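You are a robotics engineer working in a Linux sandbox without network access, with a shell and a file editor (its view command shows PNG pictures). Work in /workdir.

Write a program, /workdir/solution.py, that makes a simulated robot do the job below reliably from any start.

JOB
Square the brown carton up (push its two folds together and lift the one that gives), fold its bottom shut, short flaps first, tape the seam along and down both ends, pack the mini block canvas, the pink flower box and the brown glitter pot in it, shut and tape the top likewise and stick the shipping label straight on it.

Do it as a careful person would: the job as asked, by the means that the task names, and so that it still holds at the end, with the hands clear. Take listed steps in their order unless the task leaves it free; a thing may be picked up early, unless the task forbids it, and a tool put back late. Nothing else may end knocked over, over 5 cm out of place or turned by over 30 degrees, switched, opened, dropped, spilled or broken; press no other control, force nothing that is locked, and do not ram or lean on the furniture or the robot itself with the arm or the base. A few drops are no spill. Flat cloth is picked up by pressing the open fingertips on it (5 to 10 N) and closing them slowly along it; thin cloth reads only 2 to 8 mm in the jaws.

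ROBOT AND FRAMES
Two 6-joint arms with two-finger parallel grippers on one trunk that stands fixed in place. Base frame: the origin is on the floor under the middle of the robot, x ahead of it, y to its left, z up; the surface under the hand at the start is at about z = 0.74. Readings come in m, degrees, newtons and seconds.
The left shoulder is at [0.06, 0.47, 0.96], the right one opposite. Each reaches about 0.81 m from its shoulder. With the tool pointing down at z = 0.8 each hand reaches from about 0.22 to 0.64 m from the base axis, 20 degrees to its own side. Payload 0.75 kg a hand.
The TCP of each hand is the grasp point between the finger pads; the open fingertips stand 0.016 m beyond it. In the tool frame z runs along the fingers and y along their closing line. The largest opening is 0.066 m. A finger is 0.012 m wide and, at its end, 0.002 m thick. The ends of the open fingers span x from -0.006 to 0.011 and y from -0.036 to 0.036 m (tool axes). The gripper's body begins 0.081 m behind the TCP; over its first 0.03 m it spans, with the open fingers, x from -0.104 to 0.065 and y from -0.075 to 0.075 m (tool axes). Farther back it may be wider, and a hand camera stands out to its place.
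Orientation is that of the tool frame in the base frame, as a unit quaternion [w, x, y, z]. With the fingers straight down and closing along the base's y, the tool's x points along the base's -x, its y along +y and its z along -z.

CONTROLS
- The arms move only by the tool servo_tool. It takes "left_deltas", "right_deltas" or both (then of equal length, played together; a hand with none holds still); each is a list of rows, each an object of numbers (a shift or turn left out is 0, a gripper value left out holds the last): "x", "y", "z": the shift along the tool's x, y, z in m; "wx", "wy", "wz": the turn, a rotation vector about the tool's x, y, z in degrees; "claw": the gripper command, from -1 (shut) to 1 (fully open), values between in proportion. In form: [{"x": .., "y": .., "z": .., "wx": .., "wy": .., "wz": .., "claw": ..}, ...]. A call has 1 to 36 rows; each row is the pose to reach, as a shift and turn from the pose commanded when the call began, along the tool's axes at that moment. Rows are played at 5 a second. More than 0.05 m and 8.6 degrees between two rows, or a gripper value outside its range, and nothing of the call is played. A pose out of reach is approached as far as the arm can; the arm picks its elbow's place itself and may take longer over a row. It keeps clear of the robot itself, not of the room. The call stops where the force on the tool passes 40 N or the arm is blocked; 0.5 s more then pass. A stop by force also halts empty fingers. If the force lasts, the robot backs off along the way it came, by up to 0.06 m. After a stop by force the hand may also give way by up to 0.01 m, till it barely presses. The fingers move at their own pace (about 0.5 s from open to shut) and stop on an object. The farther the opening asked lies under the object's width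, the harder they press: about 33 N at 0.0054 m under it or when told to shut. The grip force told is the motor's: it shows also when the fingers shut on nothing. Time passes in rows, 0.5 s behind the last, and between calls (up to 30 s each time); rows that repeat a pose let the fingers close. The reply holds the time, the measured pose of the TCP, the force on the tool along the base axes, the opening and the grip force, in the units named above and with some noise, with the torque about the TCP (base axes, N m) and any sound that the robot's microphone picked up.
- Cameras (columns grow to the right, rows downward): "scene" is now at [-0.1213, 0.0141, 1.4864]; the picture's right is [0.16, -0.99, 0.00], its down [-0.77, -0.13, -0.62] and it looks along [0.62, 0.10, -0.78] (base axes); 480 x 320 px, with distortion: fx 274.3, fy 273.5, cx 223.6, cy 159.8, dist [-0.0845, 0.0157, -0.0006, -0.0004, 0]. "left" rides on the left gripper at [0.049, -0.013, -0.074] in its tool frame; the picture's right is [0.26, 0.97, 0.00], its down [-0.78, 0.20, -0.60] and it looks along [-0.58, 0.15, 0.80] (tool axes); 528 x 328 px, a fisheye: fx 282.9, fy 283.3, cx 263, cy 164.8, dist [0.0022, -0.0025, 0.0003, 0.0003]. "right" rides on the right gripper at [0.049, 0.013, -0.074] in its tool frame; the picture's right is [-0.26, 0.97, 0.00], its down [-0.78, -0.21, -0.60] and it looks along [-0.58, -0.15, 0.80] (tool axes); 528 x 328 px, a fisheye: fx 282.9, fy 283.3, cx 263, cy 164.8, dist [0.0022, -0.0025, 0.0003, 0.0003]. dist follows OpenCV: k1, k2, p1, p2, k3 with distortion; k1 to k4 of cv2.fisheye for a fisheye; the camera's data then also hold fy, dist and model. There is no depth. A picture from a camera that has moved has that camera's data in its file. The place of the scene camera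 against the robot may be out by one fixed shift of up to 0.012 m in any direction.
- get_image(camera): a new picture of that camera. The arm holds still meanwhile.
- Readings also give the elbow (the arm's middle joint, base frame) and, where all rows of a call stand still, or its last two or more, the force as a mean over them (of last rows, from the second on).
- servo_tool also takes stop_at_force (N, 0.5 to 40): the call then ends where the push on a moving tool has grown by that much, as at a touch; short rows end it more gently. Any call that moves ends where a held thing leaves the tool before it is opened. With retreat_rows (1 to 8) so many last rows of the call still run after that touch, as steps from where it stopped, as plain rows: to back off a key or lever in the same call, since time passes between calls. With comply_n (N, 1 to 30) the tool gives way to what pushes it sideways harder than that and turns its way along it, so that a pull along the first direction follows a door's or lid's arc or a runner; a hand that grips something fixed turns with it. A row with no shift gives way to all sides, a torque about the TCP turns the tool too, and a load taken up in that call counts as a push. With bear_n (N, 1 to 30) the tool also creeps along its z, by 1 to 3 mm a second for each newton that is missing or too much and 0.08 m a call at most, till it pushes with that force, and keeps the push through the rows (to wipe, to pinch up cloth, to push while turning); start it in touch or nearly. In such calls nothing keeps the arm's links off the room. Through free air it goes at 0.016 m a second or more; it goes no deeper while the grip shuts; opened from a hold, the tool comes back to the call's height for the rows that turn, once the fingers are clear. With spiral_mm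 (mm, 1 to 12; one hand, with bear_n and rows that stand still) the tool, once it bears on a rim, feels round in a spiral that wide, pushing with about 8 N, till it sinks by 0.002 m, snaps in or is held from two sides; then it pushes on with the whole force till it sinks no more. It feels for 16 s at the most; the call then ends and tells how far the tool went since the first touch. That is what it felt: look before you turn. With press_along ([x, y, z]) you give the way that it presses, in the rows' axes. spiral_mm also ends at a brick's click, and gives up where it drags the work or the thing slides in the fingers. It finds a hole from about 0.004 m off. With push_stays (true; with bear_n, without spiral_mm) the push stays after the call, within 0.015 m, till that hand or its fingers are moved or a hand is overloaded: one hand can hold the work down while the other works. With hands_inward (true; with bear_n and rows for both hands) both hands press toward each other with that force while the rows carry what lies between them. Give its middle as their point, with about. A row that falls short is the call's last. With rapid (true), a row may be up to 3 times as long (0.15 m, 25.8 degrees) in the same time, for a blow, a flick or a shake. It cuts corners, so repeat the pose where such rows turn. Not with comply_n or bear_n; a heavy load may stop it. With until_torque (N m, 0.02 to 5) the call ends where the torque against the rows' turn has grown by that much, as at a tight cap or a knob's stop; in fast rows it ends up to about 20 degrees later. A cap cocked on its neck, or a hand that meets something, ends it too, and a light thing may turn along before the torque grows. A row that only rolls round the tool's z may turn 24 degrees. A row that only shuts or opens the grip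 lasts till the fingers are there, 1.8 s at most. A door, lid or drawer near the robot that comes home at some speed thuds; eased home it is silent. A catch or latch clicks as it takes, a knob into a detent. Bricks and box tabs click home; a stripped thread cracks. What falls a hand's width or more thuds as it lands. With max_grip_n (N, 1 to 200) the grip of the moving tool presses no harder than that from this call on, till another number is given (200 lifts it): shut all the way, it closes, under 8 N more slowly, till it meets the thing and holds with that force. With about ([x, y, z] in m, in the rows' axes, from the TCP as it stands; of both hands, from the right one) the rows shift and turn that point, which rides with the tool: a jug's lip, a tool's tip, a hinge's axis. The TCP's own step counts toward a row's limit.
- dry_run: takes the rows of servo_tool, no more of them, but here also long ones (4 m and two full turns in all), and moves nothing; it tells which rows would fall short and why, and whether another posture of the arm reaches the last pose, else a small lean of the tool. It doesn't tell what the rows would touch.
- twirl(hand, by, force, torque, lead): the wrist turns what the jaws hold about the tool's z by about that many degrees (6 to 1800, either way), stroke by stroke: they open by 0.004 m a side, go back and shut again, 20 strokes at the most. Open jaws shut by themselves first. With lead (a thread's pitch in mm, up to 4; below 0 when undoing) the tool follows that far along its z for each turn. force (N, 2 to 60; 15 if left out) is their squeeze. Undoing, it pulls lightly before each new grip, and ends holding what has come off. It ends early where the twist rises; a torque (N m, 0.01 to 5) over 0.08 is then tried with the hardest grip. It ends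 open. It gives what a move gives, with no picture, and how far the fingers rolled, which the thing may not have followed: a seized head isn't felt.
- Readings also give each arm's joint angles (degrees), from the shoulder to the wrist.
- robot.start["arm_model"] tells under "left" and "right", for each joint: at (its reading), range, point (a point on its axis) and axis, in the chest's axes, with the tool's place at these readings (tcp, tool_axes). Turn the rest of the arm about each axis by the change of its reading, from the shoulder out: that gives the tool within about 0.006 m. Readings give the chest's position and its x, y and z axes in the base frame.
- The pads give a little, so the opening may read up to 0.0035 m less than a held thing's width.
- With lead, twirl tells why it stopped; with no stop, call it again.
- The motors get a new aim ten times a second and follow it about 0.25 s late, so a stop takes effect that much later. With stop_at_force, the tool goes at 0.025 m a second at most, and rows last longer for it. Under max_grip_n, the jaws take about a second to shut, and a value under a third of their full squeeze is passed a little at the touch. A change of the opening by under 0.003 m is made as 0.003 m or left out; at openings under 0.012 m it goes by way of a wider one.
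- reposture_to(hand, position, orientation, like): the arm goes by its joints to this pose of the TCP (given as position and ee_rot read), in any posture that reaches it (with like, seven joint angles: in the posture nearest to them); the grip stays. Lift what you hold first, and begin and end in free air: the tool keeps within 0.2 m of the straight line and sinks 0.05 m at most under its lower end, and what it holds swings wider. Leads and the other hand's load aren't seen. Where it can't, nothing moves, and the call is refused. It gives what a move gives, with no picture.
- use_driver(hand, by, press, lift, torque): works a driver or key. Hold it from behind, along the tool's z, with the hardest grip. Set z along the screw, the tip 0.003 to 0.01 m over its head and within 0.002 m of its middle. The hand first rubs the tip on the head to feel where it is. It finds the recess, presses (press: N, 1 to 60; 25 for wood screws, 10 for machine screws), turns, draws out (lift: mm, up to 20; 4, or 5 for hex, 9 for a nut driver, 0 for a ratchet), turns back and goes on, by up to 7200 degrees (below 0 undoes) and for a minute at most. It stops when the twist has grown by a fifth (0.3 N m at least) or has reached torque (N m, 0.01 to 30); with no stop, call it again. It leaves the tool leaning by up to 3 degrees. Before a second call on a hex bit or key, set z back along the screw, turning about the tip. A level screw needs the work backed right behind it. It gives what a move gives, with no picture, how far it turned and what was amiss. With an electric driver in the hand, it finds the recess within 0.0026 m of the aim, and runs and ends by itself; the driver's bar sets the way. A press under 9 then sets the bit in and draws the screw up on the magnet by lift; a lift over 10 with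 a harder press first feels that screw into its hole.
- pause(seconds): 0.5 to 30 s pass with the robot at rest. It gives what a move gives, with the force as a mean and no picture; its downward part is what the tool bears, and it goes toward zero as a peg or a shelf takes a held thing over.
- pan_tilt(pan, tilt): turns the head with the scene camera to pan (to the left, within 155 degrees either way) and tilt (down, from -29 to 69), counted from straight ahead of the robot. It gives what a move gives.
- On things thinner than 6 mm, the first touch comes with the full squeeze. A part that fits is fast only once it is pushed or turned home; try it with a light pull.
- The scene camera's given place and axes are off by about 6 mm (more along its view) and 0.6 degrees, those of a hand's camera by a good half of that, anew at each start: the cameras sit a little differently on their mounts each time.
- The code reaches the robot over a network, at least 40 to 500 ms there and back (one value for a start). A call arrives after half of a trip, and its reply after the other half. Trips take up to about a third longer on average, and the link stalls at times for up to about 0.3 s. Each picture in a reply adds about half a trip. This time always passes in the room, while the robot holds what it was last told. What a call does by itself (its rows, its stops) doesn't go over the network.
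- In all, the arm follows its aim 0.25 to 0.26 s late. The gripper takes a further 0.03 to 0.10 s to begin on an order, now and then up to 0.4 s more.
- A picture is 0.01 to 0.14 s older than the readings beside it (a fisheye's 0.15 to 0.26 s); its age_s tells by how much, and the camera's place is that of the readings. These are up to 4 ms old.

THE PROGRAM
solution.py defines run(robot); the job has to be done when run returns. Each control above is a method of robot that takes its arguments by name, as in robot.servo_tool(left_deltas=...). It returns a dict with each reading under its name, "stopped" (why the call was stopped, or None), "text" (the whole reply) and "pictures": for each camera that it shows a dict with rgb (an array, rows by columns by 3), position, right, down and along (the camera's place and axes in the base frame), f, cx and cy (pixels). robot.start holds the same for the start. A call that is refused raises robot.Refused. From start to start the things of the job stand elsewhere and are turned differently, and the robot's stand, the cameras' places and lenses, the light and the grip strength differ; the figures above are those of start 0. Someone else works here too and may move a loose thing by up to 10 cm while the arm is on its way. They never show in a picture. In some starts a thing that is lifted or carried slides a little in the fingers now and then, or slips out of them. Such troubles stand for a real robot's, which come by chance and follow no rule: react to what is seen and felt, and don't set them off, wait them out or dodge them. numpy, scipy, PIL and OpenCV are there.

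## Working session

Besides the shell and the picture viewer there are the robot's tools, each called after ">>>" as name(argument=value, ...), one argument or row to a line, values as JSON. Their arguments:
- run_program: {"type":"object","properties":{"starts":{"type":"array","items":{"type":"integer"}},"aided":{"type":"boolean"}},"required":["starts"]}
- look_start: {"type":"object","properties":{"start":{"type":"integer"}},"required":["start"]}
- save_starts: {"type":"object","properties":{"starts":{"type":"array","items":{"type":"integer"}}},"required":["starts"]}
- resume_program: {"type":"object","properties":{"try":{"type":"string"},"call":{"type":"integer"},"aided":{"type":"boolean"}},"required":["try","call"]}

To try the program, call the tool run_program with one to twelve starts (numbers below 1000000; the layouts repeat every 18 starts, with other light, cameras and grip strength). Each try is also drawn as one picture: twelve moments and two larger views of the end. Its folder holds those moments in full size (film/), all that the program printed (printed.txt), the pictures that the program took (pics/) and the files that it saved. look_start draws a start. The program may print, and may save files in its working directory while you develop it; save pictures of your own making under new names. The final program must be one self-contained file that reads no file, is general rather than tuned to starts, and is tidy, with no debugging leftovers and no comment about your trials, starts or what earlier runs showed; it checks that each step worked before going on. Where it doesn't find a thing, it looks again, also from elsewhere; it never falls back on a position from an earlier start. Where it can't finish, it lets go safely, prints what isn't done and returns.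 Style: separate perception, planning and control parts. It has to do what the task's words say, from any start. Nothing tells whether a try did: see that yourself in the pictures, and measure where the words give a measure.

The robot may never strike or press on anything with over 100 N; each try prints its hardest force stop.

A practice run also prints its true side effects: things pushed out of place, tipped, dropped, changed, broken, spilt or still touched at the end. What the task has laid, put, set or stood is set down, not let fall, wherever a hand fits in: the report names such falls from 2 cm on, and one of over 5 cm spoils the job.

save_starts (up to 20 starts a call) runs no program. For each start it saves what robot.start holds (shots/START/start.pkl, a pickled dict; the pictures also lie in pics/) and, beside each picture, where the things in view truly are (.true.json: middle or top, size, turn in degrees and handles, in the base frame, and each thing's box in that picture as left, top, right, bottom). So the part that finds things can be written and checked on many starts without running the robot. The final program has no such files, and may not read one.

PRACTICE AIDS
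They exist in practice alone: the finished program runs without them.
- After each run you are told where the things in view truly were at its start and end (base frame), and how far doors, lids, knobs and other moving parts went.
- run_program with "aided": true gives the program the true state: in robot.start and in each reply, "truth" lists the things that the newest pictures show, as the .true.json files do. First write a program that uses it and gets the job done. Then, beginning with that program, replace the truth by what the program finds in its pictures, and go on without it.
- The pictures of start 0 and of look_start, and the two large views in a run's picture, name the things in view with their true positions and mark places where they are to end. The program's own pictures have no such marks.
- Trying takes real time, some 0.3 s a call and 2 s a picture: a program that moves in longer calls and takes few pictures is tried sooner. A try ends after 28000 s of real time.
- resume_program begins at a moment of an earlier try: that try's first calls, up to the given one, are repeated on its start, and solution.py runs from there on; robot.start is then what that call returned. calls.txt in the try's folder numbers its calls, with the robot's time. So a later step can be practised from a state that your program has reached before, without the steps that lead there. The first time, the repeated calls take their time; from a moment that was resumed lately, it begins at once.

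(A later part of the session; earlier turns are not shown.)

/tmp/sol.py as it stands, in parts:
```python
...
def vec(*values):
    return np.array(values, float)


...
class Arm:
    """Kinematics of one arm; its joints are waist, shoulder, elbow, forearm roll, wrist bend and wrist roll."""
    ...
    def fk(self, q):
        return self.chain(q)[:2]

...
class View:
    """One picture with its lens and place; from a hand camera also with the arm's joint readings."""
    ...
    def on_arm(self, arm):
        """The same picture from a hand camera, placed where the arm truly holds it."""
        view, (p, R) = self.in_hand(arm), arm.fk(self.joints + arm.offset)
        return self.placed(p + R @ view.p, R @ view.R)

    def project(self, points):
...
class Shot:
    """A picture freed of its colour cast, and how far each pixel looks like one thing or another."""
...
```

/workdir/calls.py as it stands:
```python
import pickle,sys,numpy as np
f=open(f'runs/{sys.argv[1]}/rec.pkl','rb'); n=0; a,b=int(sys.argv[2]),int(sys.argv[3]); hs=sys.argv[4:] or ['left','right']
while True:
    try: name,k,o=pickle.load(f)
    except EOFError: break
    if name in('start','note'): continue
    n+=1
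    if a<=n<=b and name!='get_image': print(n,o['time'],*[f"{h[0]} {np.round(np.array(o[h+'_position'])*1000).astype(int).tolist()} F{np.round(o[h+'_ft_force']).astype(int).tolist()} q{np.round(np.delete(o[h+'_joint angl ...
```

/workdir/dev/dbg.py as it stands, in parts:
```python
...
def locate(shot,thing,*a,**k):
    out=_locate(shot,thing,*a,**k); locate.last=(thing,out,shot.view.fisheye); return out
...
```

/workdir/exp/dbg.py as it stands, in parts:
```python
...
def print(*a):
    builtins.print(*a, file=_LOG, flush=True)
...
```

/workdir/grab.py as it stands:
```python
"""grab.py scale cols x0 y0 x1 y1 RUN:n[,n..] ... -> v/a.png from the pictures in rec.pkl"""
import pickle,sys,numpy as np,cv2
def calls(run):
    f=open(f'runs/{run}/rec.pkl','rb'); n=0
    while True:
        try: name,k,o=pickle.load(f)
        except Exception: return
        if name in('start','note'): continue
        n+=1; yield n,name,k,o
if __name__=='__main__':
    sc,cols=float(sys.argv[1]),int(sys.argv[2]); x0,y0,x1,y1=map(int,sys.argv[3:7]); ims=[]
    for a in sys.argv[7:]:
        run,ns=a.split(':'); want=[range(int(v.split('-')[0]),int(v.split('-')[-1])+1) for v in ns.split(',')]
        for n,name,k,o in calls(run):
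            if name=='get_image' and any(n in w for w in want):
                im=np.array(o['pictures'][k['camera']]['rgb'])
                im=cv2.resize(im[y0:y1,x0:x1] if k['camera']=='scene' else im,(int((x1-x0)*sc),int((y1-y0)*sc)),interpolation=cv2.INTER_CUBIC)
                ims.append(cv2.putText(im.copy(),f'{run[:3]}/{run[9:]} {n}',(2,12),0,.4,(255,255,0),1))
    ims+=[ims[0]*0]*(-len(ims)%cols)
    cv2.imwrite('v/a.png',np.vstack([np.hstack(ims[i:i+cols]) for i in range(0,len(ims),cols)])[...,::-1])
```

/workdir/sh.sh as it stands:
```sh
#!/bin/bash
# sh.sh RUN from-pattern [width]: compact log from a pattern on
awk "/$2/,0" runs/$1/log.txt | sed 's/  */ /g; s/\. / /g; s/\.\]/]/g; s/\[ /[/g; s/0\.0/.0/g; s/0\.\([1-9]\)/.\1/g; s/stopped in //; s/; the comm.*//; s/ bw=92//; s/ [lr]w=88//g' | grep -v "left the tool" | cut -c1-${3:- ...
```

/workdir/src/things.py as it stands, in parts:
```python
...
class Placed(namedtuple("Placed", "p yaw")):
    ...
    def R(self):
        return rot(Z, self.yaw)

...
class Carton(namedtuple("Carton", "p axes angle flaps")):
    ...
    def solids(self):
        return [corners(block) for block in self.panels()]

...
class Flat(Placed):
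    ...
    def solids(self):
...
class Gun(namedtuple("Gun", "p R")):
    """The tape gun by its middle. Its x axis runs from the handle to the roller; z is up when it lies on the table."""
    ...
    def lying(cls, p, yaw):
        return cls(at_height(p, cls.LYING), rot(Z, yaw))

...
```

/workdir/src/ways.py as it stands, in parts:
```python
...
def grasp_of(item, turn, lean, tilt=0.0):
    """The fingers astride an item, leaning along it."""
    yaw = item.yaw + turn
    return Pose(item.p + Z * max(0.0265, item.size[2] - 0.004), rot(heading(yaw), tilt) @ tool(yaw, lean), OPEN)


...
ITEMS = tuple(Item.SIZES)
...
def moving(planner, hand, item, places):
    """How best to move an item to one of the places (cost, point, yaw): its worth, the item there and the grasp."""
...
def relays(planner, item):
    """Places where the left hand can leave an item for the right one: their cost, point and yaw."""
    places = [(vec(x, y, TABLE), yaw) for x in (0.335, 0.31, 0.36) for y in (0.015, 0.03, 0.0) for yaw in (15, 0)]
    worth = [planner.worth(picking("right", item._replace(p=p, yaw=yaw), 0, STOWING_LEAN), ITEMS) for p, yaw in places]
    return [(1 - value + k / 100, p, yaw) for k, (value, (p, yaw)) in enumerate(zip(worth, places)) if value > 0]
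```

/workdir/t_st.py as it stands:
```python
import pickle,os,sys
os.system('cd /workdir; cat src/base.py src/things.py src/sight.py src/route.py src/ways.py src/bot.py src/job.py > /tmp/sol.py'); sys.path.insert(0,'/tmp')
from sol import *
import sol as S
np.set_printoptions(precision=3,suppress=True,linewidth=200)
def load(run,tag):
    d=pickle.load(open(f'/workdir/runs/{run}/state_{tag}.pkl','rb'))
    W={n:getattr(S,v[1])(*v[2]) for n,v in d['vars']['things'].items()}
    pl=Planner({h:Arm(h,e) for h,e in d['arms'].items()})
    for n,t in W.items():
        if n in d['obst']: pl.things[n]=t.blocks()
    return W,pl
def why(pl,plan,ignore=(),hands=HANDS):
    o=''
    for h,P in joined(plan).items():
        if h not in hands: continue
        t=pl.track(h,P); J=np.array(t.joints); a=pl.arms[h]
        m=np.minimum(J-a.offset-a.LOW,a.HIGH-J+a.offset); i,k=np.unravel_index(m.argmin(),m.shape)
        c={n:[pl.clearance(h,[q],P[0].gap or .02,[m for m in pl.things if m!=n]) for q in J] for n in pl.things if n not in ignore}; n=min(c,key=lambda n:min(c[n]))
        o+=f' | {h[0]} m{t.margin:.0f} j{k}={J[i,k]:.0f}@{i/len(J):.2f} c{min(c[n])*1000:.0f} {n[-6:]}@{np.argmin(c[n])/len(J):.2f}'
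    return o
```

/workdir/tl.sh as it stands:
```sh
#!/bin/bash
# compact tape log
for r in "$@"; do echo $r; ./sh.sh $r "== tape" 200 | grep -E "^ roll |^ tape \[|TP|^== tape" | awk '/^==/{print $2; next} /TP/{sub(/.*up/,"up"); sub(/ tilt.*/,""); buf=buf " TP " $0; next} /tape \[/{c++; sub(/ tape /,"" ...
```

>>> run_program(
  starts=[17,8,13,12],
  aided=true,
)

```text
start 17: the program ran to its end; ended at 784 s after 434 calls; force stops 3, the hardest at 56 N; side effects: none; picture: runs/110_start17/film.png
truly, at the start (base frame, m): brown carton middle [0.435, -0.09, 0.742], turned -90.0 degrees; mini block canvas middle [0.448, 0.184, 0.757], turned 164.0 degrees; brown carton inside top [0.385, -0.09, 0.823], turned -90.0 degrees; pink flower box middle [0.35, 0.2, 0.757], turned -94.0 degrees; brown glitter pot middle [0.315, 0.11, 0.76], turned 0.0 degrees; shipping label middle [0.545, 0.175, 0.815], turned -90.0 degrees; brown carton front bottom flap middle [0.339, -0.09, 0.742], turned to 0.0 degrees (shut 90.0, open 0.0); brown carton left bottom flap middle [0.343, -0.06, 0.748], turned to 0.0 degrees (shut 90.0, open 0.0); brown carton back bottom flap middle [0.339, -0.25, 0.751], turned to 0.0 degrees (shut 90.0, open 0.0); label feeder middle [0.571, 0.175, 0.777], turned -90.0 degrees; brown carton left wall middle [0.435, -0.06, 0.748], turned to 2.0 degrees (shut 90.0, open 0.0); brown carton back wall middle [0.435, -0.25, 0.751], turned to 178.0 degrees (shut 90.0, open 0.0); brown carton left top flap middle [0.527, -0.06, 0.748], turned to 0.0 degrees (shut 90.0, open 0.0); brown carton front top flap middle [0.531, -0.09, 0.742], turned to 0.0 degrees (shut 90.0, open 0.0); brown carton back top flap middle [0.531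, -0.25, 0.751], turned to 0.0 degrees (shut 90.0, open 0.0)
truly, at the end (base frame, m): brown carton middle [0.472, -0.172, 0.797], turned -83.0 degrees; mini block canvas middle [0.448, 0.184, 0.757], turned 164.0 degrees; pink flower box middle [0.35, 0.2, 0.757], turned -94.0 degrees; brown glitter pot middle [0.315, 0.11, 0.76], turned 0.0 degrees; shipping label middle [0.545, 0.175, 0.815], turned -90.0 degrees; brown carton right top flap middle [0.404, -0.294, 0.89], turned to 0.0 degrees (shut 90.0, open 0.0); red tape gun middle [0.457, -0.522, 0.769], turned 0.0 degrees; brown carton right wall middle [0.404, -0.294, 0.797], turned to 88.7 degrees (shut 90.0, open 0.0); brown carton back top flap middle [0.31, -0.195, 0.894], turned to 0.6 degrees (shut 90.0, open 0.0); label feeder middle [0.571, 0.175, 0.777], turned -90.0 degrees; brown carton right bottom flap middle [0.398, -0.254, 0.748], turned to 93.0 degrees (shut 90.0, open 0.0); brown carton back wall middle [0.31, -0.195, 0.797], turned to 91.3 degrees (shut 90.0, open 0.0); brown carton front top flap middle [0.472, -0.172, 0.894], turned to -0.3 degrees (shut 90.0, open 0.0); brown carton left top flap middle [0.377, -0.072, 0.89], turned to -0.0 degrees (shut 90.0, open 0.0); brown carton back bottom flap middle [0.35, -0.19, 0.742], turned to 90.4 degrees (shut 90.0, open 0.0); brown carton left wall middle [0.377, -0.072, 0.797], turned to 88.7 degrees (shut 90.0, open 0.0)
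truly, parts that move: brown carton front bottom flap turns from 90 (shut) to 0 (open) degrees: 0 at the start, 0 to 90.5 on the way, 90.3 at the end; brown carton left bottom flap turns from 90 (shut) to 0 (open) degrees: 0 at the start, 0 to 163.7 on the way, 91.7 at the end; brown carton back bottom flap turns from 90 (shut) to 0 (open) degrees: 0 at the start, -0.5 to 90.7 on the way, 90.4 at the end; brown carton left wall turns from 90 (shut) to 0 (open) degrees: 2 at the start, 2 to 135 on the way, 88.7 at the end; brown carton back wall turns from 90 (shut) to 0 (open) degrees: 178 at the start, 45 to 178 on the way, 91.3 at the end; brown carton left top flap turns from 90 (shut) to 0 (open) degrees: 0 at the start, 0 to 0 on the way, -0 at the end; brown carton front top flap turns from 90 (shut) to 0 (open) degrees: 0 at the start, -1.6 to 1.5 on the way, -0.3 at the end; brown carton back top flap turns from 90 (shut) to 0 (open) degrees: 0 at the start, 0 to 3.1 on the way, 0.6 at the end
trouble: the tape does not stick
trouble: a hand was stopped (stopped in row 5 (left hand): the force 
trouble: a hand was stopped (stopped in row 4 (left hand): the force 
trouble: a hand was stopped (stopped in row 4 (left hand): the force 
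GAVE UP pack

start 8: the program ran to its end; ended at 1003 s after 500 calls; force stops 0; side effects: none; picture: runs/110_start8/film.png
truly, at the start (base frame, m): brown carton middle [0.398, -0.131, 0.742], turned -56.0 degrees; mini block canvas middle [0.378, 0.075, 0.757], turned 105.0 degrees; brown carton inside top [0.357, -0.159, 0.823], turned -56.0 degrees; pink flower box middle [0.366, 0.199, 0.757], turned 122.0 degrees; brown glitter pot middle [0.486, 0.058, 0.76], turned -24.0 degrees; shipping label middle [0.595, 0.144, 0.815], turned -64.0 degrees; brown carton left top flap middle [0.458, -0.055, 0.748], turned to 0.0 degrees (shut 90.0, open 0.0); brown carton left bottom flap middle [0.305, -0.158, 0.748], turned to 0.0 degrees (shut 90.0, open 0.0); brown carton left wall middle [0.382, -0.106, 0.748], turned to 2.0 degrees (shut 90.0, open 0.0); brown carton front bottom flap middle [0.318, -0.185, 0.742], turned to 0.0 degrees (shut 90.0, open 0.0); brown carton front top flap middle [0.478, -0.078, 0.742], turned to 0.0 degrees (shut 90.0, open 0.0); brown carton back bottom flap middle [0.407, -0.318, 0.751], turned to 0.0 degrees (shut 90.0, open 0.0); label feeder middle [0.618, 0.155, 0.777], turned -64.0 degrees; brown carton back wall middle [0.487, -0.264, 0.751], turned to 178.0 degrees (shut 90.0, open 0.0); brown carton back top flap middle [0.567, -0.211, 0.751], turned to 0.0 degrees (shut 90.0, open 0.0)
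truly, at the end (base frame, m): brown carton middle [0.307, -0.236, 0.876], turned -64.0 degrees; mini block canvas middle [0.462, 0.247, 0.757], turned 30.0 degrees; brown carton inside top [0.381, -0.201, 0.926], turned -64.0 degrees; pink flower box middle [0.366, 0.199, 0.757], turned 122.0 degrees; brown glitter pot middle [0.341, 0.285, 0.76], turned -86.0 degrees; shipping label middle [0.595, 0.144, 0.815], turned -64.0 degrees; brown carton right wall middle [0.431, -0.304, 0.876], turned to 87.6 degrees (shut 90.0, open 0.0); brown carton right bottom flap middle [0.415, -0.267, 0.924], turned to 96.6 degrees (shut 90.0, open 0.0); brown carton front bottom flap middle [0.344, -0.218, 0.932], turned to 90.4 degrees (shut 90.0, open 0.0); red tape gun middle [0.461, -0.497, 0.769], turned 6.0 degrees; brown carton right top flap middle [0.431, -0.304, 0.784], turned to -0.0 degrees (shut 90.0, open 0.0); brown carton back bottom flap middle [0.421, -0.189, 0.932], turned to 90.4 degrees (shut 90.0, open 0.0); brown carton front top flap middle [0.308, -0.236, 0.78], turned to 0.9 degrees (shut 90.0, open 0.0); brown carton left bottom flap middle [0.35, -0.14, 0.923], turned to 97.3 degrees (shut 90.0, open 0.0); brown carton back wall middle [0.458, -0.171, 0.876], turned to 92.4 degrees (shut 90.0, open 0.0); label feeder middle [0.618, 0.155, 0.777], turned -64.0 degrees
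truly, parts that move: brown carton left top flap turns from 90 (shut) to 0 (open) degrees: 0 at the start, 0 to 0 on the way, 0 at the end; brown carton left bottom flap turns from 90 (shut) to 0 (open) degrees: 0 at the start, 0 to 165.4 on the way, 97.3 at the end; brown carton left wall turns from 90 (shut) to 0 (open) degrees: 2 at the start, 2 to 135 on the way, 87.6 at the end; brown carton front bottom flap turns from 90 (shut) to 0 (open) degrees: 0 at the start, -0.5 to 90.5 on the way, 90.4 at the end; brown carton front top flap turns from 90 (shut) to 0 (open) degrees: 0 at the start, -1.3 to 1.9 on the way, 0.9 at the end; brown carton back bottom flap turns from 90 (shut) to 0 (open) degrees: 0 at the start, -1.5 to 90.5 on the way, 90.4 at the end; brown carton back wall turns from 90 (shut) to 0 (open) degrees: 178 at the start, 45 to 178 on the way, 92.4 at the end; brown carton back top flap turns from 90 (shut) to 0 (open) degrees: 0 at the start, -0.1 to 4.2 on the way, 0.5 at the end
trouble: a short flap does not stay folded
trouble: the tape gun has slipped in the hand
trouble: a hand was stopped (a row fell short)
trouble: the tape is not cut
GAVE UP tape

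start 13: the program ran to its end; ended at 1282 s after 671 calls; force stops 0; side effects: none; picture: runs/110_start13/film.png
truly, at the start (base frame, m): brown carton middle [0.385, -0.14, 0.742], turned -90.0 degrees; mini block canvas middle [0.3, 0.05, 0.757], turned -87.0 degrees; brown carton inside top [0.335, -0.14, 0.823], turned -90.0 degrees; pink flower box middle [0.394, 0.137, 0.757], turned 79.0 degrees; brown glitter pot middle [0.405, 0.025, 0.76], turned -90.0 degrees; shipping label middle [0.495, 0.125, 0.815], turned -90.0 degrees; label feeder middle [0.521, 0.125, 0.777], turned -90.0 degrees; brown carton left wall middle [0.385, -0.11, 0.748], turned to 2.0 degrees (shut 90.0, open 0.0); brown carton back wall middle [0.385, -0.3, 0.751], turned to 178.0 degrees (shut 90.0, open 0.0); brown carton left bottom flap middle [0.293, -0.11, 0.748], turned to 0.0 degrees (shut 90.0, open 0.0); brown carton front bottom flap middle [0.289, -0.14, 0.742], turned to 0.0 degrees (shut 90.0, open 0.0); brown carton back bottom flap middle [0.289, -0.3, 0.751], turned to 0.0 degrees (shut 90.0, open 0.0); brown carton left top flap middle [0.477, -0.11, 0.748], turned to 0.0 degrees (shut 90.0, open 0.0); brown carton front top flap middle [0.481, -0.14, 0.742], turned to 0.0 degrees (shut 90.0, open 0.0); brown carton back top flap middle [0.481, -0.3, 0.751], turned to 0.0 degrees (shut 90.0, open 0.0); carton leaflet middle [0.709, -0.22, 0.873], turned -90.0 degrees
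truly, at the end (base frame, m): brown carton middle [0.462, -0.177, 0.797], turned -69.0 degrees; shipping label middle [0.356, -0.213, 0.855], turned -158.0 degrees; red tape gun middle [0.417, -0.56, 0.769], turned 9.0 degrees; brown carton right top flap middle [0.411, -0.276, 0.846], turned to 94.0 degrees (shut 90.0, open 0.0); brown carton right wall middle [0.426, -0.313, 0.797], turned to 87.7 degrees (shut 90.0, open 0.0); brown carton back top flap middle [0.349, -0.227, 0.853], turned to 90.3 degrees (shut 90.0, open 0.0); brown carton back wall middle [0.311, -0.241, 0.797], turned to 92.3 degrees (shut 90.0, open 0.0); label feeder middle [0.521, 0.125, 0.777], turned -90.0 degrees; brown carton front top flap middle [0.424, -0.191, 0.853], turned to 90.4 degrees (shut 90.0, open 0.0); brown carton left top flap middle [0.362, -0.142, 0.846], turned to 94.7 degrees (shut 90.0, open 0.0)
truly, parts that move: brown carton left wall turns from 90 (shut) to 0 (open) degrees: 2 at the start, 2 to 135 on the way, 87.7 at the end; brown carton back wall turns from 90 (shut) to 0 (open) degrees: 178 at the start, 45 to 178 on the way, 92.3 at the end; brown carton left bottom flap turns from 90 (shut) to 0 (open) degrees: 0 at the start, 0 to 165.2 on the way, 89.8 at the end; brown carton front bottom flap turns from 90 (shut) to 0 (open) degrees: 0 at the start, -0.1 to 90.5 on the way, 90.1 at the end; brown carton back bottom flap turns from 90 (shut) to 0 (open) degrees: 0 at the start, 0 to 90.4 on the way, 90 at the end; brown carton left top flap turns from 90 (shut) to 0 (open) degrees: 0 at the start, 0 to 164.5 on the way, 94.7 at the end; brown carton front top flap turns from 90 (shut) to 0 (open) degrees: 0 at the start, -1.6 to 90.4 on the way,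 90.4 at the end; brown carton back top flap turns from 90 (shut) to 0 (open) degrees: 0 at the start, -1.8 to 90.4 on the way, 90.3 at the end

start 12: the program ran to its end; ended at 1558 s after 888 calls; force stops 0; side effects: none; picture: runs/110_start12/film.png
truly, at the start (base frame, m): mini block canvas middle [0.37, -0.049, 0.757], turned 175.0 degrees; brown carton inside top [0.493, -0.187, 0.823], turned -101.0 degrees; pink flower box middle [0.458, 0.131, 0.757], turned -13.0 degrees; brown glitter pot middle [0.517, -0.002, 0.76], turned -61.0 degrees; shipping label middle [0.627, 0.058, 0.815], turned -76.0 degrees; brown carton back bottom flap middle [0.416, -0.334, 0.751], turned to 0.0 degrees (shut 90.0, open 0.0); brown carton back wall middle [0.51, -0.353, 0.751], turned to 178.0 degrees (shut 90.0, open 0.0); brown carton front bottom flap middle [0.447, -0.178, 0.742], turned to 0.0 degrees (shut 90.0, open 0.0); brown carton left bottom flap middle [0.457, -0.149, 0.748], turned to 0.0 degrees (shut 90.0, open 0.0); brown carton left wall middle [0.547, -0.167, 0.748], turned to 2.0 degrees (shut 90.0, open 0.0); brown carton back top flap middle [0.605, -0.372, 0.751], turned to 0.0 degrees (shut 90.0, open 0.0); label feeder middle [0.653, 0.064, 0.777], turned -76.0 degrees; red tape gun middle [0.524, -0.553, 0.769], turned 24.0 degrees; brown carton front top flap middle [0.636, -0.215, 0.742], turned to 0.0 degrees (shut 90.0, open 0.0); brown carton left top flap middle [0.638, -0.185, 0.748], turned to 0.0 degrees (shut 90.0, open 0.0)
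truly, at the end (base frame, m): brown carton middle [0.459, -0.174, 0.797], turned -69.0 degrees; shipping label middle [0.627, 0.058, 0.815], turned -76.0 degrees; brown carton right top flap middle [0.408, -0.273, 0.846], turned to 93.7 degrees (shut 90.0, open 0.0); brown carton right wall middle [0.424, -0.311, 0.797], turned to 87.6 degrees (shut 90.0, open 0.0); brown carton back top flap middle [0.346, -0.224, 0.853], turned to 90.3 degrees (shut 90.0, open 0.0); red tape gun middle [0.526, -0.555, 0.769], turned 23.0 degrees; brown carton back wall middle [0.308, -0.239, 0.797], turned to 92.4 degrees (shut 90.0, open 0.0); brown carton front top flap middle [0.421, -0.188, 0.853], turned to 90.4 degrees (shut 90.0, open 0.0); brown carton left top flap middle [0.359, -0.139, 0.845], turned to 96.3 degrees (shut 90.0, open 0.0); brown carton left wall middle [0.343, -0.102, 0.797], turned to 87.6 degrees (shut 90.0, open 0.0)
truly, parts that move: brown carton back bottom flap turns from 90 (shut) to 0 (open) degrees: 0 at the start, -1.2 to 90.5 on the way, 90 at the end; brown carton back wall turns from 90 (shut) to 0 (open) degrees: 178 at the start, 45 to 178 on the way, 92.4 at the end; brown carton front bottom flap turns from 90 (shut) to 0 (open) degrees: 0 at the start, -0.8 to 90.5 on the way, 90 at the end; brown carton left bottom flap turns from 90 (shut) to 0 (open) degrees: 0 at the start, 0 to 163.7 on the way, 89.7 at the end; brown carton left wall turns from 90 (shut) to 0 (open) degrees: 2 at the start, 2 to 135 on the way, 87.6 at the end; brown carton back top flap turns from 90 (shut) to 0 (open) degrees: 0 at the start, -1.8 to 90.4 on the way, 90.3 at the end; brown carton front top flap turns from 90 (shut) to 0 (open) degrees: 0 at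 the start, -0.5 to 90.5 on the way, 90.4 at the end; brown carton left top flap turns from 90 (shut) to 0 (open) degrees: 0 at the start, 0 to 162.6 on the way, 96.3 at the end
trouble: a short flap does not stay folded
trouble: the tape is not all on
trouble: the tape is not all on
trouble: the tape is not all on
GAVE UP tape
```

```bash
cd /workdir && ./tl.sh 110_start17 110_start13 110_start12 | sed 's/ TP up\[[^]]*\] roller //g'; ./sh.sh 110_start17 "== pack" 150 | head -24
```

```text
110_start17
tape
|-84 2 38[-75 93 48]|-132 -8 -51|-111 -5 -53|-106 -4 -51|-103 -3 -39|-103 -2 -27|-103 -2 -16[-122 64 -7]|-60 -6 12[-55 40 12]|-83 -8 36[-76 -5 33]|-128 0 -49|-111 1 -50|-106 1 -50|-102 3 -40|-101 2 -28 r|-101 3 -15 r[-122 4 -14]|-59 -4 12 rr[-60 -0 11]|24 -4 11 rr[21 1 10]|94 -4 8 rr[88 1 9]|143 -6 8 g0p0 r|117 -2 -15 g3p0[131 -3 -38]|117 -1 -15 g15p5|121 -1 -20 g20p10 r|125 -2 -30 g22p13[131 -7 -43]|123 -3 -35 g27p13 r|125 -3 -44 g27p15|125 -3 -52 g29p15[131 -11 -64]|139 -4 -51 g29p15|125 -4 -17 g29p15[130 -12 -29]|125 -4 -18 g29p16|125 -4 -19 g29p16|125 -4 -27 g29p16[130 -14 -39]|126 -3 -35 g29p17|125 -3 -44 g29p16|125 -4 -53 g32p17[131 -14 -65]|117 -3 -47 g44p17|115 -3 -47 g44p17 S[131 -17 -61]|-120 -3 61 r, S[-120 -1 55]
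 [69 64 63 64 64 63 63 63 63 63 63][75 71 59 40 38 36 33 34 32 1 1 0][89 90 69 66 70 16 0 0 1 -1 -2 0]
110_start13
tape
|-85 2 39[-78 9 35]|-128 -2 -49|-117 -2 -50 r|-115 -2 -50|-108 2 -38 r|-104 3 -27|-103 3 -15 r[-120 7 -12]|-57 -5 11 rr[-52 -1 11]|24 -5 10 rr[26 -1 11]|91 -3 9 rr[94 2 9]|144 -6 9 g0p0 r|120 -4 -16 g6p0 r[130 -3 -33]|120 -4 -18 g16p4|120 -4 -19 g23p7|121 -3 -28 g26p11[131 -7 -44]|124 -2 -36 g30p13 r|124 -3 -44 g30p14|125 -4 -52 g33p15[130 -10 -61]|142 -6 -50 g33p15|125 -5 -18 g33p15 r[130 -10 -26]|126 -5 -20 g33p16|125 -5 -21 g36p16|125 -5 -28 g36p16[130 -13 -35]|125 -5 -35 g36p17|126 -4 -43 g36p17 r|125 -5 -49 g36p17[130 -13 -55]|117 -4 -47 g49p17|115 -3 -46 g53p17 S[133 -16 -56]|-118 -4 61 
 [65 65 65 65 64 64 63 63 63 64 63][73 69 41 37 35 34 33 35 34 -1 -1 -1][83 81 65 54 56 55 52 50 23 0 -1 -1]
tape2
|-86 -5 35[-78 -4 33]|-131 -6 -54|-113 -4 -54 r|-107 -5 -54|-103 -3 -42 r|-99 -1 -29|-98 -1 -18 r[-120 0 -13]|-55 -6 9 rr[-55 -7 11]|29 -5 8 rrr[30 -3 11]|96 -6 7 rr[94 -2 9]|146 -7 9 g0p0 r|123 -8 -17 g3p0 r[130 -7 -24]|125 -7 -20 g3p2|125 -8 -23 g3p2|125 -9 -29 g3p2[131 -9 -35]|126 -8 -35 g3p2|125 -8 -40 g3p2|126 -8 -49 g3p2 r[131 -8 -55]|140 -10 -49 g3p2|126 -6 -17 g3p2 r[130 -8 -21]|126 -6 -17 g3p2|125 -7 -18 g3p2|125 -8 -26 g3p2 r[131 -8 -31]|125 -8 -37 g3p2|126 -9 -42 g3p3 r|125 -9 -47 g3p2[130 -8 -51]|122 -9 -47 g10p2|121 -9 -47 g10p2|122 -9 -46 g10p2 S[134 -16 -50]|-117 -4 61 
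 [64 64 65 65 64 63 63 63 63 63 62][62 59 36 33 32 29 29 28 27 26 24 22][67 66 42 41 42 41 39 38 38 34 35 32]
110_start12
tape
|-84 1 40[-76 7 37]|-125 1 -52|-113 2 -51|-110 3 -49|-103 5 -37 r|-102 5 -26|-102 5 -14 r[-122 11 -13]|-58 -2 11 rr[-60 2 11]|26 -2 10 rr[23 4 11]|95 -4 8 rr[82 7 5]|144 -3 8 g0p0 r|119 -0 -16 g21p0 r[133 -8 -37]|120 -1 -18 g29p4|120 -1 -20 g39p7|123 -0 -31 g42p11 r[134 -15 -47]|124 0 -38 g47p12|124 -1 -47 g47p13|125 -0 -54 g50p14[133 -18 -66]|139 -3 -53 g50p14|125 -1 -17 g50p14[133 -19 -30]|125 -1 -18 g50p15|125 -2 -19 g50p15|125 -2 -26 g50p15[132 -18 -37]|126 -1 -35 g50p15|125 -2 -44 g52p15|124 -2 -51 g55p15[132 -21 -63]|118 -1 -47 g60p15|117 -1 -47 g63p15 S[134 -23 -57]|-119 0 63 
 [69 63 64 61 66 63 63 63 65 63 65][73 73 52 40 40 39 40 40 39 -2 -1 0][86 85 70 58 56 58 56 57 20 0 0 -1]
tape2
|-82 0 38[-72 -0 38]|-126 -2 -55|-112 1 -54 r|-107 -0 -54|-103 1 -43|-101 4 -29 r|-101 5 -17 r[-120 4 -14]|-56 -0 11 rr[-54 -6 11]|27 0 9 rrr[26 -4 11]|94 -1 8 rr[95 -5 9]|144 -3 8 g0p0 r|117 1 -15 g21p0[132 -18 -36]|119 1 -17 g29p5|123 1 -23 g37p10|125 0 -32 g37p11[131 -19 -44]|125 2 -36 g39p12|125 1 -42 g39p12|124 1 -51 g42p12[132 -22 -64]|141 -2 -49 g42p12|125 0 -17 g42p12[131 -20 -30]|125 0 -18 g42p13|125 0 -20 g42p13|125 1 -26 g45p13[131 -23 -37]|125 -0 -34 g45p14|125 -1 -43 g45p14|125 0 -50 g45p14[132 -21 -60]|120 -2 -49 g52p14|119 -1 -48 g55p14 S[134 -27 -58]|-121 2 62 
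 [64 65 62 62 65 65 63 64 62 63 61][23 22 7 0 0 1 -1 4 26 26 24 20][82 82 69 55 52 51 49 47 45 37 37 35]
|-83 -2 35[-75 -2 35]|-126 -2 -54|-113 -0 -54|-108 -1 -54|-103 -0 -44|-100 2 -30 r|-100 2 -18 r[-122 0 -14]|-57 -2 10 rr[-55 -7 11]|28 -2 9 rrr[26 -8 11]|94 -3 7 rr[94 -8 10]|144 -4 8 g0p0 r|119 -1 -16 g16p0 r[131 -14 -32]|118 -2 -16 g24p4|122 -1 -22 g32p9|124 -2 -31 g34p11[129 -16 -40]|125 -1 -39 g34p12|124 -2 -44 g37p12|125 -2 -51 g37p13[131 -17 -59]|140 -4 -50 g37p13|125 -2 -19 g37p13[132 -17 -28]|125 -2 -19 g37p13|125 -2 -19 g37p13|125 -3 -30 g37p13[131 -20 -38]|125 -2 -36 g37p13|125 -2 -45 g39p14|124 -3 -52 g42p14[132 -20 -62]|119 -2 -48 g50p14|118 -3 -47 g50p14 S[131 -25 -55]|-118 -1 60 
 [65 64 65 61 62 61 64 65 60 62 63][71 70 6 -1 0 1 0 4 27 25 22 20][78 80 66 54 52 52 49 48 44 37 37 34]
|-83 -1 36[-74 -1 36]|-126 -8 -52|-114 -8 -54|-109 -6 -53|-104 -5 -42|-101 -4 -29 r|-101 -3 -17 r[-122 -4 -14]|-58 -8 11 rr[-58 -12 11]|28 -9 9 rrr[27 -13 11]|94 -8 8 r[92 -14 10]|143 -10 8 g0p0|118 -8 -15 g3p0[130 -16 -20]|117 -8 -16 g13p5|117 -8 -18 g26p10|122 -7 -29 g29p15[130 -24 -28]|125 -8 -38 g32p17|125 -8 -44 g32p17|124 -9 -52 g34p18[130 -26 -48]|138 -12 -51 g34p18|124 -9 -18 g34p18[130 -25 -15]|124 -9 -18 g34p18|123 -9 -20 g37p18|123 -10 -28 g37p18[129 -27 -25]|123 -10 -36 g37p18|123 -10 -43 g37p18|123 -10 -49 g37p18[130 -29 -47]|117 -8 -47 g50p18|116 -9 -47 g52p18 S[132 -31 -48]|-120 -7 61 
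 [66 62 65 64 64 64 64 63 62 62 62][72 73 1 0 0 1 -1 3 27 25 22 20][82 83 76 53 54 51 49 48 45 37 36 34]
== pack_canvas t=728 n=399
 see n=400 carton [.384 -.182] 97 s.88 err[-7 1 2] -0 tilt0 bBf=90 bw=91 lw=89 rBf=93 rw=89
 see n=401 er box [.344 .199] -5 s.65 err[-6 -1 0] -1
 see n=402 er pot [.31 .109] 0 s.79 err[-5 -1 0] 0
 see n=403 canvas [.443 .183] 76 s.54 err[-5 -1 0] 2
 see n=405 canvas* [.442 .185] 74 s.65 err[-6 1 0] -0
 !! call 407 STOP row 5 (left hand): the force on the tool passed its limit at 47 N (the readings are from after the 
TROUBLE n=407 t=737 a hand was stopped (row 5 (left hand): the force on the tool passed its limit at 47 N (the readings are from after the stop)
 recovered n=408
 see n=409 carton [.384 -.182] 97 s.87 err[-7 1 2] -0 tilt0 bBf=90 bw=91 lw=89 rBf=93 rw=89
 inside {'teal': 0, 'pink': 1, 'orange': 4}
 see n=413 carton [.384 -.182] 97 s.87 err[-7 1 2] -0 tilt0 bBf=90 bw=91 rBf=93 rw=89
 see n=414 er box [.344 .199] -5 s.65 err[-6 -1 0] -1
 see n=415 er pot [.31 .109] 0 s.79 err[-5 -1 0] 0
 see n=416 canvas [.443 .183] 79 s.54 err[-5 -1 0] 5
 see n=418 canvas* [.443 .185] 74 s.64 err[-5 1 0] 0
 !! call 420 STOP row 4 (left hand): the force on the tool passed its limit at 55 N (the readings are from after the 
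TROUBLE n=420 t=759 a hand was stopped (row 4 (left hand): the force on the tool passed its limit at 55 N (the readings are from after the stop)
 recovered n=421
 see n=422 carton [.384 -.182] 97 s.88 err[-7 1 2] -0 tilt0 bBf=90 bw=91 rBf=93 rw=89
 inside {'teal': 0, 'pink': 0, 'orange': 3}
 see n=426 carton [.384 -.182] 97 s.87 err[-7 1 2] -0 tilt0 bBf=90 bw=91 rBf=93 rw=89
 see n=427 er box [.344 .199] -6 s.66 err[-6 -1 0] -2
 see n=428 er pot [.31 .109] 0 s.79 err[-5 -1 0] 0
```

```bash
cd /workdir && python3 calls.py 110_start17 404 408 left; python3 calls.py 110_start17 417 421 left; cat > t_x.py <<'E'
from t_st import *
W,pl=load('110_start17','pack_canvas')
print(pl.arms['left'].offset, pl.arms['left'].shoulder, pl.arms['left'].mount)
it=W[ITEMS[0]]; v,(goal,*how)=moving(pl,'left',it,relays(pl,it)); print(it,v,how,grasp_of(it,*how).p)
from grab import calls
for n,name,k,o in calls('110_start17'):
    if n in(406,407,419,420):
        q=np.delete(o['left_joint angles'],2); p,R=pl.arms['left'].fk(q+pl.arms['left'].offset); print(n,p,[p+R@vec(.002,y,.016) for y in(-.034,.034)],o['left_ft_torque'])
E
python3 t_x.py; ./sh.sh 110_start8 "== tape" 120 | grep -v "^ roll \[\(-.1[0-4]\|.126\)" | head -70
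```

```text
404 734.1 l [437 134 863] F[-10 10 0] q[46 38 71 -12 74 126] g66 
406 735.8 l [446 168 812] F[-1 -5 17] q[43 38 82 -14 62 123] g65 
407 737.3 l [446 165 812] F[-5 2 6] q[43 38 82 -14 60 127] g64 stopped in row 5 (left
408 741.1 l [307 295 1001] F[6 -6 3] q[39 -24 128 -8 52 16] g61 
417 755.9 l [437 129 865] F[-8 8 2] q[47 38 71 -12 73 128] g66 
419 757.6 l [449 159 819] F[-3 -3 22] q[43 38 81 -14 61 122] g64 
420 758.9 l [448 158 818] F[-5 4 7] q[44 38 81 -14 60 126] g64 stopped in row 4 (left
421 762.8 l [309 299 1002] F[6 -5 0] q[38 -24 129 -8 52 16] g61 
[-1.301  0.066  0.048  3.244  1.865 -2.054] [0.061 0.471 0.962] [-0.002  0.     0.    -0.    -0.003  0.003]
Item(p=array([0.442, 0.183, 0.74 ]), yaw=np.float64(79.81289372933938), name='mini block canvas') 0.6361701601413159 [0, 10, 0] [0.442 0.183 0.766]
406 [0.442 0.176 0.812] [array([0.476, 0.168, 0.797]), array([0.41 , 0.186, 0.795])] [0.16, -0.4, 0.2]
407 [0.442 0.174 0.811] [array([0.476, 0.167, 0.796]), array([0.41 , 0.182, 0.793])] [-0.23, -0.63, 0.06]
419 [0.445 0.168 0.818] [array([0.479, 0.158, 0.803]), array([0.414, 0.178, 0.8  ])] [0.03, -0.37, 0.27]
420 [0.444 0.166 0.817] [array([0.478, 0.158, 0.803]), array([0.413, 0.175, 0.799])] [-0.22, -0.58, 0.11]
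== tape t=516 n=245
 see n=246 carton [.405 -.189] 113 s.81 err[-5 -4 -1] 1 tilt0 bBf=47 fBf=53 lBf=97 rBf=97
 see n=247 carton [.405 -.189] 113 s.81 err[-6 -4 -1] 1 tilt0 bBf=47 fBf=53 lBf=97 rBf=97
 see n=249 carton [.406 -.189] 112 s.73 err[-5 -4 -1] 0 tilt0 bBf=47 fBf=53 lBf=97 rBf=97
 see n=253 pe gun [.472 -.478] 7 s.67
 see n=255 pe gun* [.463 -.481] 6 s.54 err[-15 -6 0] -1
 gun slip [4 0 2] 0 true lean 4 [14 4 -4]
 see n=262 carton [.405 -.188] 112 s.65 err[-3 -2 -1] 0 tilt0 bBf=90 fBf=90
 roll [-.085 .035 70 ] -> [-83 2 40] [0 -1 -2] 
 TP box [408 -186 876] yaw112.2 up[-0 0] roller [-68 16 28] tilt73 |d|96 
 roll [-.15 -.053 76 ] -> [-151 5 -49] [-0 1 2] 
 gun slip [18 10 1] 0 true lean 4 [13 -8 -9]
TROUBLE n=269 t=555 the tape gun has slipped in the hand
 gun slip [19 9 -1] 0 true lean 2 [25 2 -4]
 see n=282 pe gun [.463 -.501] 7 s.66 err[-7 -4 0] -0
 recovered n=282
 see n=283 carton [.406 -.19 ] 113 s.81 err[-3 -5 -1] 1 tilt0 bBf=53 fBf=53 lBf=97 rBf=97
 see n=284 carton [.406 -.19 ] 113 s.81 err[-3 -5 -1] 1 tilt0 bBf=53 fBf=53 lBf=97 rBf=97
 see n=286 carton [.406 -.19 ] 113 s.73 err[-2 -5 -1] 1 tilt0 bBf=53 fBf=53 lBf=97 rBf=97
 see n=290 pe gun [.463 -.501] 7 s.66
 see n=292 pe gun* [.455 -.503] 7 s.55 err[-15 -6 0] -0
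 gun slip [7 0 1] 0 true lean 1 [14 4 -2]
 see n=299 carton [.405 -.187] 111 s.68 err[-2 -2 -1] -0 tilt0 bBf=90 fBf=90 lBf=97
 roll [-.085 .035 70 ] -> [-82 0 39] [1 -3 -2] 
 TP box [408 -186 876] yaw111.5 up[-0 0] roller [-68 6 36] tilt72 |d|94 
 roll [-.15 -.053 76 ] -> [-149 6 -47] [-1 1 1] 
 gun slip [10 -0 1] 0 true lean 2 [7 -8 -6]
 roll [-.15 -.053 76 ] -> [-150 -2 -49] [12 4 -3] 
 TP box [408 -185 876] yaw111.5 up[-0 -0] roller [-121 6 -13] tilt72 |d|95 
 roll [-.062 .012 68 2 -7 ] -> [-60 -6 14] [-3 -7 0] rip, rip
 TP box [407 -186 876] yaw111.5 up[-0 0] roller [-48 -6 11] tilt70 |d|96 
 roll [.02 .012 60 2 -7 ] -> [23 -5 13] [-2 -9 0] rip, rip, rip
 TP box [407 -186 876] yaw111.3 up[0 0] roller [28 -6 10] tilt59 |d|95 
 roll [.085 .012 50 2 -6 ] -> [91 -6 10] [-1 -6 2] rip, rip
 TP box [407 -186 876] yaw111.3 up[0 0] roller [93 -8 10] tilt49 |d|95 
 gun slip [16 -0 -1] 7 true lean 0 [7 -5 1]
 roll [.138 .01 40 1 ] -> [145 -7 9] [-2 -22 -9] g0p0 rip
 choose .61 [30] 0s
 TP box [407 -186 876] yaw111.2 up[0 0] roller [130 -6 -25] tilt32 |d|95 
 TP box [407 -186 876] yaw111.2 up[0 0] roller [129 -11 -36] tilt30 |d|95 
 TP box [407 -186 876] yaw111.2 up[0 0] roller [131 -15 -56] tilt30 |d|95 
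 roll [.14 -.054 34 ] -> [141 -7 -50] [3 32 -4] g34p18 
 !! call 341 STOP short
TROUBLE n=342 t=698 a hand was stopped (a row fell short)
 !! call 346 STOP short
 !! call 347 STOP short
 !! call 348 STOP short
 gun slip [22 11 2] 7 true lean 16 [25 7 8]
 !! call 356 STOP short
 see n=359 pe gun [.454 -.496] 10 s.62 err[-7 -3 0] 0
 recovered n=359
 see n=360 carton [.411 -.198] 109 s.84 err[-2 -3 -1] -0 tilt0 bBf=90 fBf=90 lBf=97
 see n=361 carton [.411 -.198] 109 s.84 err[-2 -3 -1] -0 tilt0 bBf=90 fBf=90 lBf=97
 hug bottom suit.7 1.0 [.382 -.205] 113 [6, 10] 2s
 see n=362 carton [.411 -.198] 109 s.84 err[-2 -3 -1] -0 tilt0 bBf=90 fBf=90 lBf=97
 see n=366 carton [.411 -.197] 109 s.79 err[-2 -3 -1] -0 tilt0 bBf=90 fBf=90 lBf=97
 recognised n=378 bottom [.379 -.208] 115 a90 err[-2 -4 -1] 1 tilt0 bBf=90 fBf=90 lBf=97
 see n=379 carton [.379 -.208] 115 s.84 err[-2 -4 -1] 1 tilt0 bBf=90 fBf=90 lBf=97
 see n=381 carton [.38 -.207] 115 s.76 err[-2 -3 -1] 0 tilt0 bBf=90 fBf=90 lBf=97
 see n=385 pe gun [.454 -.496] 10 s.65 err[-7 -3 0] -0
 see n=387 pe gun* [.446 -.499] 9 s.57 err[-15 -6 0] -1
 gun slip [9 0 1] 7 true lean 1 [16 3 -1]
 gun slip [10 0 1] 7 true lean 1 [16 4 -1]
 see n=402 pe gun [.447 -.5 ] 8 s.64
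 see n=404 pe gun* [.439 -.502] 8 s.57 err[-14 -6 0] -1
 gun slip [8 -0 0] 7 true lean 1 [15 4 -0]
 gun slip [10 0 1] 7 true lean 1 [15 4 -0]
 !! call 418 STOP short
 see n=422 pe gun [.436 -.503] 8 s.66
 see n=424 pe gun* [.428 -.505] 7 s.56 err[-14 -6 0] -1
```

```bash
cd /workdir && python3 calls.py 110_start8 337 349 right | cut -c1-90; python3 calls.py 110_start8 416 419 right | cut -c1-90; python3 - <<'E'
from grab import calls
for n,name,k,o in calls('110_start8'):
    if n in (341,346,418): print(n,[l[:330] for l in o['text'].splitlines() if 'reach' in l])
E
cat t_ov.py; python3 grab.py 1 2 0 0 480 320 110_start17:403,405 110_start8:253,255
```

```text
337 689.5 r [300 74 1006] F[-1 13 -3] q[85 53 41 -71 92 -169] g25 
338 691.1 r [299 73 1000] F[-1 18 -2] q[85 54 42 -71 92 -168] g25 
340 693.1 r [296 80 1015] F[3 32 -4] q[85 53 39 -69 91 -168] g25 
341 696.1 r [301 75 1036] F[2 32 -4] q[85 52 37 -71 93 -174] g25 
342 697.5 r [301 75 1036] F[3 32 -3] q[85 52 37 -71 93 -174] g25 
343 700.3 r [301 75 1036] F[2 32 -4] q[85 52 37 -71 93 -174] g25 
344 704.9 r [301 75 1036] F[2 32 -3] q[85 52 37 -71 93 -174] g25 
345 709.2 r [624 -188 1073] F[14 13 -8] q[39 27 83 -103 45 -42] g22  heard: snap
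346 713.3 r [534 -484 944] F[15 0 -7] q[-1 4 124 -97 1 42] g22 
347 720.0 r [427 -567 876] F[1 2 0] q[-14 0 140 -37 1 21] g22 
348 721.0 r [427 -568 875] F[1 2 0] q[-14 0 140 -37 1 21] g22 
349 724.0 r [419 -525 818] F[1 0 0] q[-17 11 143 -59 -17 38] g22 
416 842.4 r [399 -536 763] F[-5 2 7] q[-19 22 146 -34 -26 9] g53 
417 845.4 r [397 -530 863] F[1 0 -4] q[-19 -2 145 -103 -16 83] g53 
418 846.9 r [424 -577 919] F[1 0 0] q[-17 -8 142 -107 -1 89] g53 
419 848.3 r [424 -577 919] F[1 -1 0] q[-17 -8 142 -107 -1 89] g53 
341 ['right hand out of reach, approached as far as the arm can: row 11 (row 11: joint 6 at its end (1 is at the shoulder); short by 0.009 m and 2.0 degrees)']
346 ["right hand out of reach, approached as far as the arm can: row 16 (row 16: the arm can't take that pose from this posture; short by 0.018 m and 6.0 degrees)"]
418 ["right hand out of reach, approached as far as the arm can: row 3 (row 3: the arm can't take that pose from this posture; short by 0.013 m and 3.0 degrees)"]
"""overlay of modelled fingertips on scene pictures: t_ov.py hand RUN:n ..."""
from t_st import *
from grab import calls
import cv2
hand=sys.argv[1]; ims=[]
for a in sys.argv[2:]:
    run,n0=a.split(':'); st=pickle.load(open(f'runs/{run}/state_square.pkl','rb')); arm=Arm(hand,st['arms'][hand]); now={}
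    for n,name,k,o in calls(run):
        now.update(o)
        if n==int(n0): break
    v=View(o['pictures']['scene']).moved(st['vars']['head']); q=vec(*now[hand+'_joint angles'])[[0,1,3,4,5,6]]+arm.offset
    p,R=arm.fk(q); g=now[hand+'_finger_gap']/2
    P=np.vstack([p+R@vec(.002,g,.014),p+R@vec(.002,-g,.014),corners(Block.spanning((-0.023,-0.075,-0.10),(0.023,0.075,-0.075)).placed(p,R))])
    uv=v.project(P); uv=uv[0] if isinstance(uv,tuple) else uv; c=(uv[0]*.5+uv[2:].mean(0)*.5).astype(int); S=5; H=36
    im=cv2.resize(np.array(o['pictures']['scene']['rgb'])[c[1]-H:c[1]+H,c[0]-H:c[0]+H],None,fx=S,fy=S,interpolation=cv2.INTER_CUBIC)
    for i,u in enumerate(uv): cv2.circle(im,tuple(((u-c+H+.5)*S).astype(int).tolist()),2,(255,0,0) if i<2 else (0,255,0),-1)
    ims.append(im)
cv2.imwrite('v/a.png',np.hstack(ims)[...,::-1])
```

View /workdir/v/a.png

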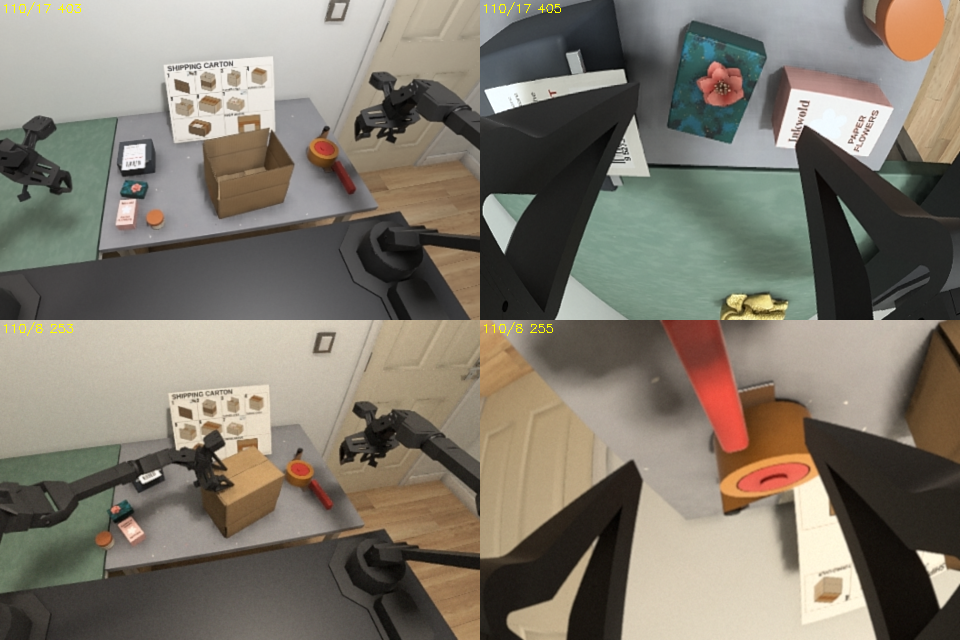

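```bash
cd /workdir && sed -n 248,258p src/things.py; grep -n "^FINGER\|^PALM" -A3 src/route.py; cat > t_x.py <<'E'
from t_st import *
from grab import calls
import cv2
def shot_at(run,n0,tag='tape'):
    st=pickle.load(open(f'runs/{run}/state_{tag}.pkl','rb')); now={}
    for n,name,k,o in calls(run):
        now.update(o)
        if n==n0: break
    cam=k['camera']; q=vec(*now[cam+'_joint angles'])[[0,1,3,4,5,6]]
    return Shot(View(o['pictures'][cam],q).on_arm(Arm(cam,st['arms'][cam])),st['vars']['table'][cam])
if __name__=='__main__':
  ims=[]
  for run,n,p,yaw in (('110_start8',255,(.472,-.478),7),('109_start17',217,(.459,-.512),10)):
    sh=shot_at(run,n); g0=Gun.lying(vec(*p,0),yaw); g,sc=locate(sh,g0,.035,12); print(g.p,g.yaw,sc)
    im=cv2.resize(np.array(sh.view.rgb)[:220,150:380],None,fx=2,fy=2)
    for t,col in((g0,(0,255,0)),(g,(0,0,255))):
        for s in t.solids(): cv2.polylines(im,[cv2.convexHull(((sh.view.project(s)-(150,0)+.5)*2).astype(np.int32))],True,col,1)
    ims.append(im)
    print(pickle.load(open(f'runs/{run}/state_tape.pkl','rb'))['arms']['right'])
  cv2.imwrite('v/a.png',np.hstack(ims)[...,::-1])
E
python3 t_x.py; cp t_x.py t_shot.py
```

```text
    def solids(self):
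        return [self.at(CORNERS[::2] * self.HALF)]

    def blocks(self):
        """Its feeder."""
        return [Block.spanning((-0.034, -0.06, -0.075), (0.086, 0.06, 0)).placed(self.p, self.R)]


class Leaflet(Placed):
    """The board with the instructions, by the middle of its foot; it leans back along yaw."""
    HALF, HIGH, BACK = 0.21, 0.265, 0.095
5:PALM = np.vstack([Block.spanning(low, high).points(0.026) for low, high in (
6-    ((-0.023, -0.075, -0.10), (0.023, 0.075, -0.075)),  # rail
7-    ((0.038, -0.025, -0.095), (0.063, 0.025, -0.072)),  # camera
8-    ((-0.12, -0.026, -0.14), (-0.065, 0.026, -0.095)),  # bracket
--
10:FINGER = np.array([(0.0065, 0.001, 0.015), (-0.003, 0.001, 0.015), (0.002, 0.008, 0.0), (0.002, 0.014, -0.018),
11-                   (0.014, 0.004, -0.018), (-0.015, 0.004, -0.018), (0, 0.023, -0.04), (0.03, 0.01, -0.055),
12-                   (-0.031, 0.01, -0.058), (0, 0.038, -0.057)])
13-HOME = {"left": Pose(vec(0.30, 0.30, 1.0), tool(-25, 20)), "right": Pose(vec(0.32, -0.50, 1.02), tool(0, 20))}
[ 0.463 -0.481  0.769] 6.203050399444433 0.5375608205795288
[-0.16   0.408  0.722 -2.898  1.123  2.225  0.002  0.003  0.005 -0.001  0.001  0.006  0.012  0.009 -0.003]
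[ 0.457 -0.511  0.769] 10.11499037681121 0.6704805493354797
[ 0.609  0.341 -0.294 -1.741  1.033 -0.944 -0.001 -0.     0.    -0.004 -0.    -0.002 -0.005 -0.     0.008]
```

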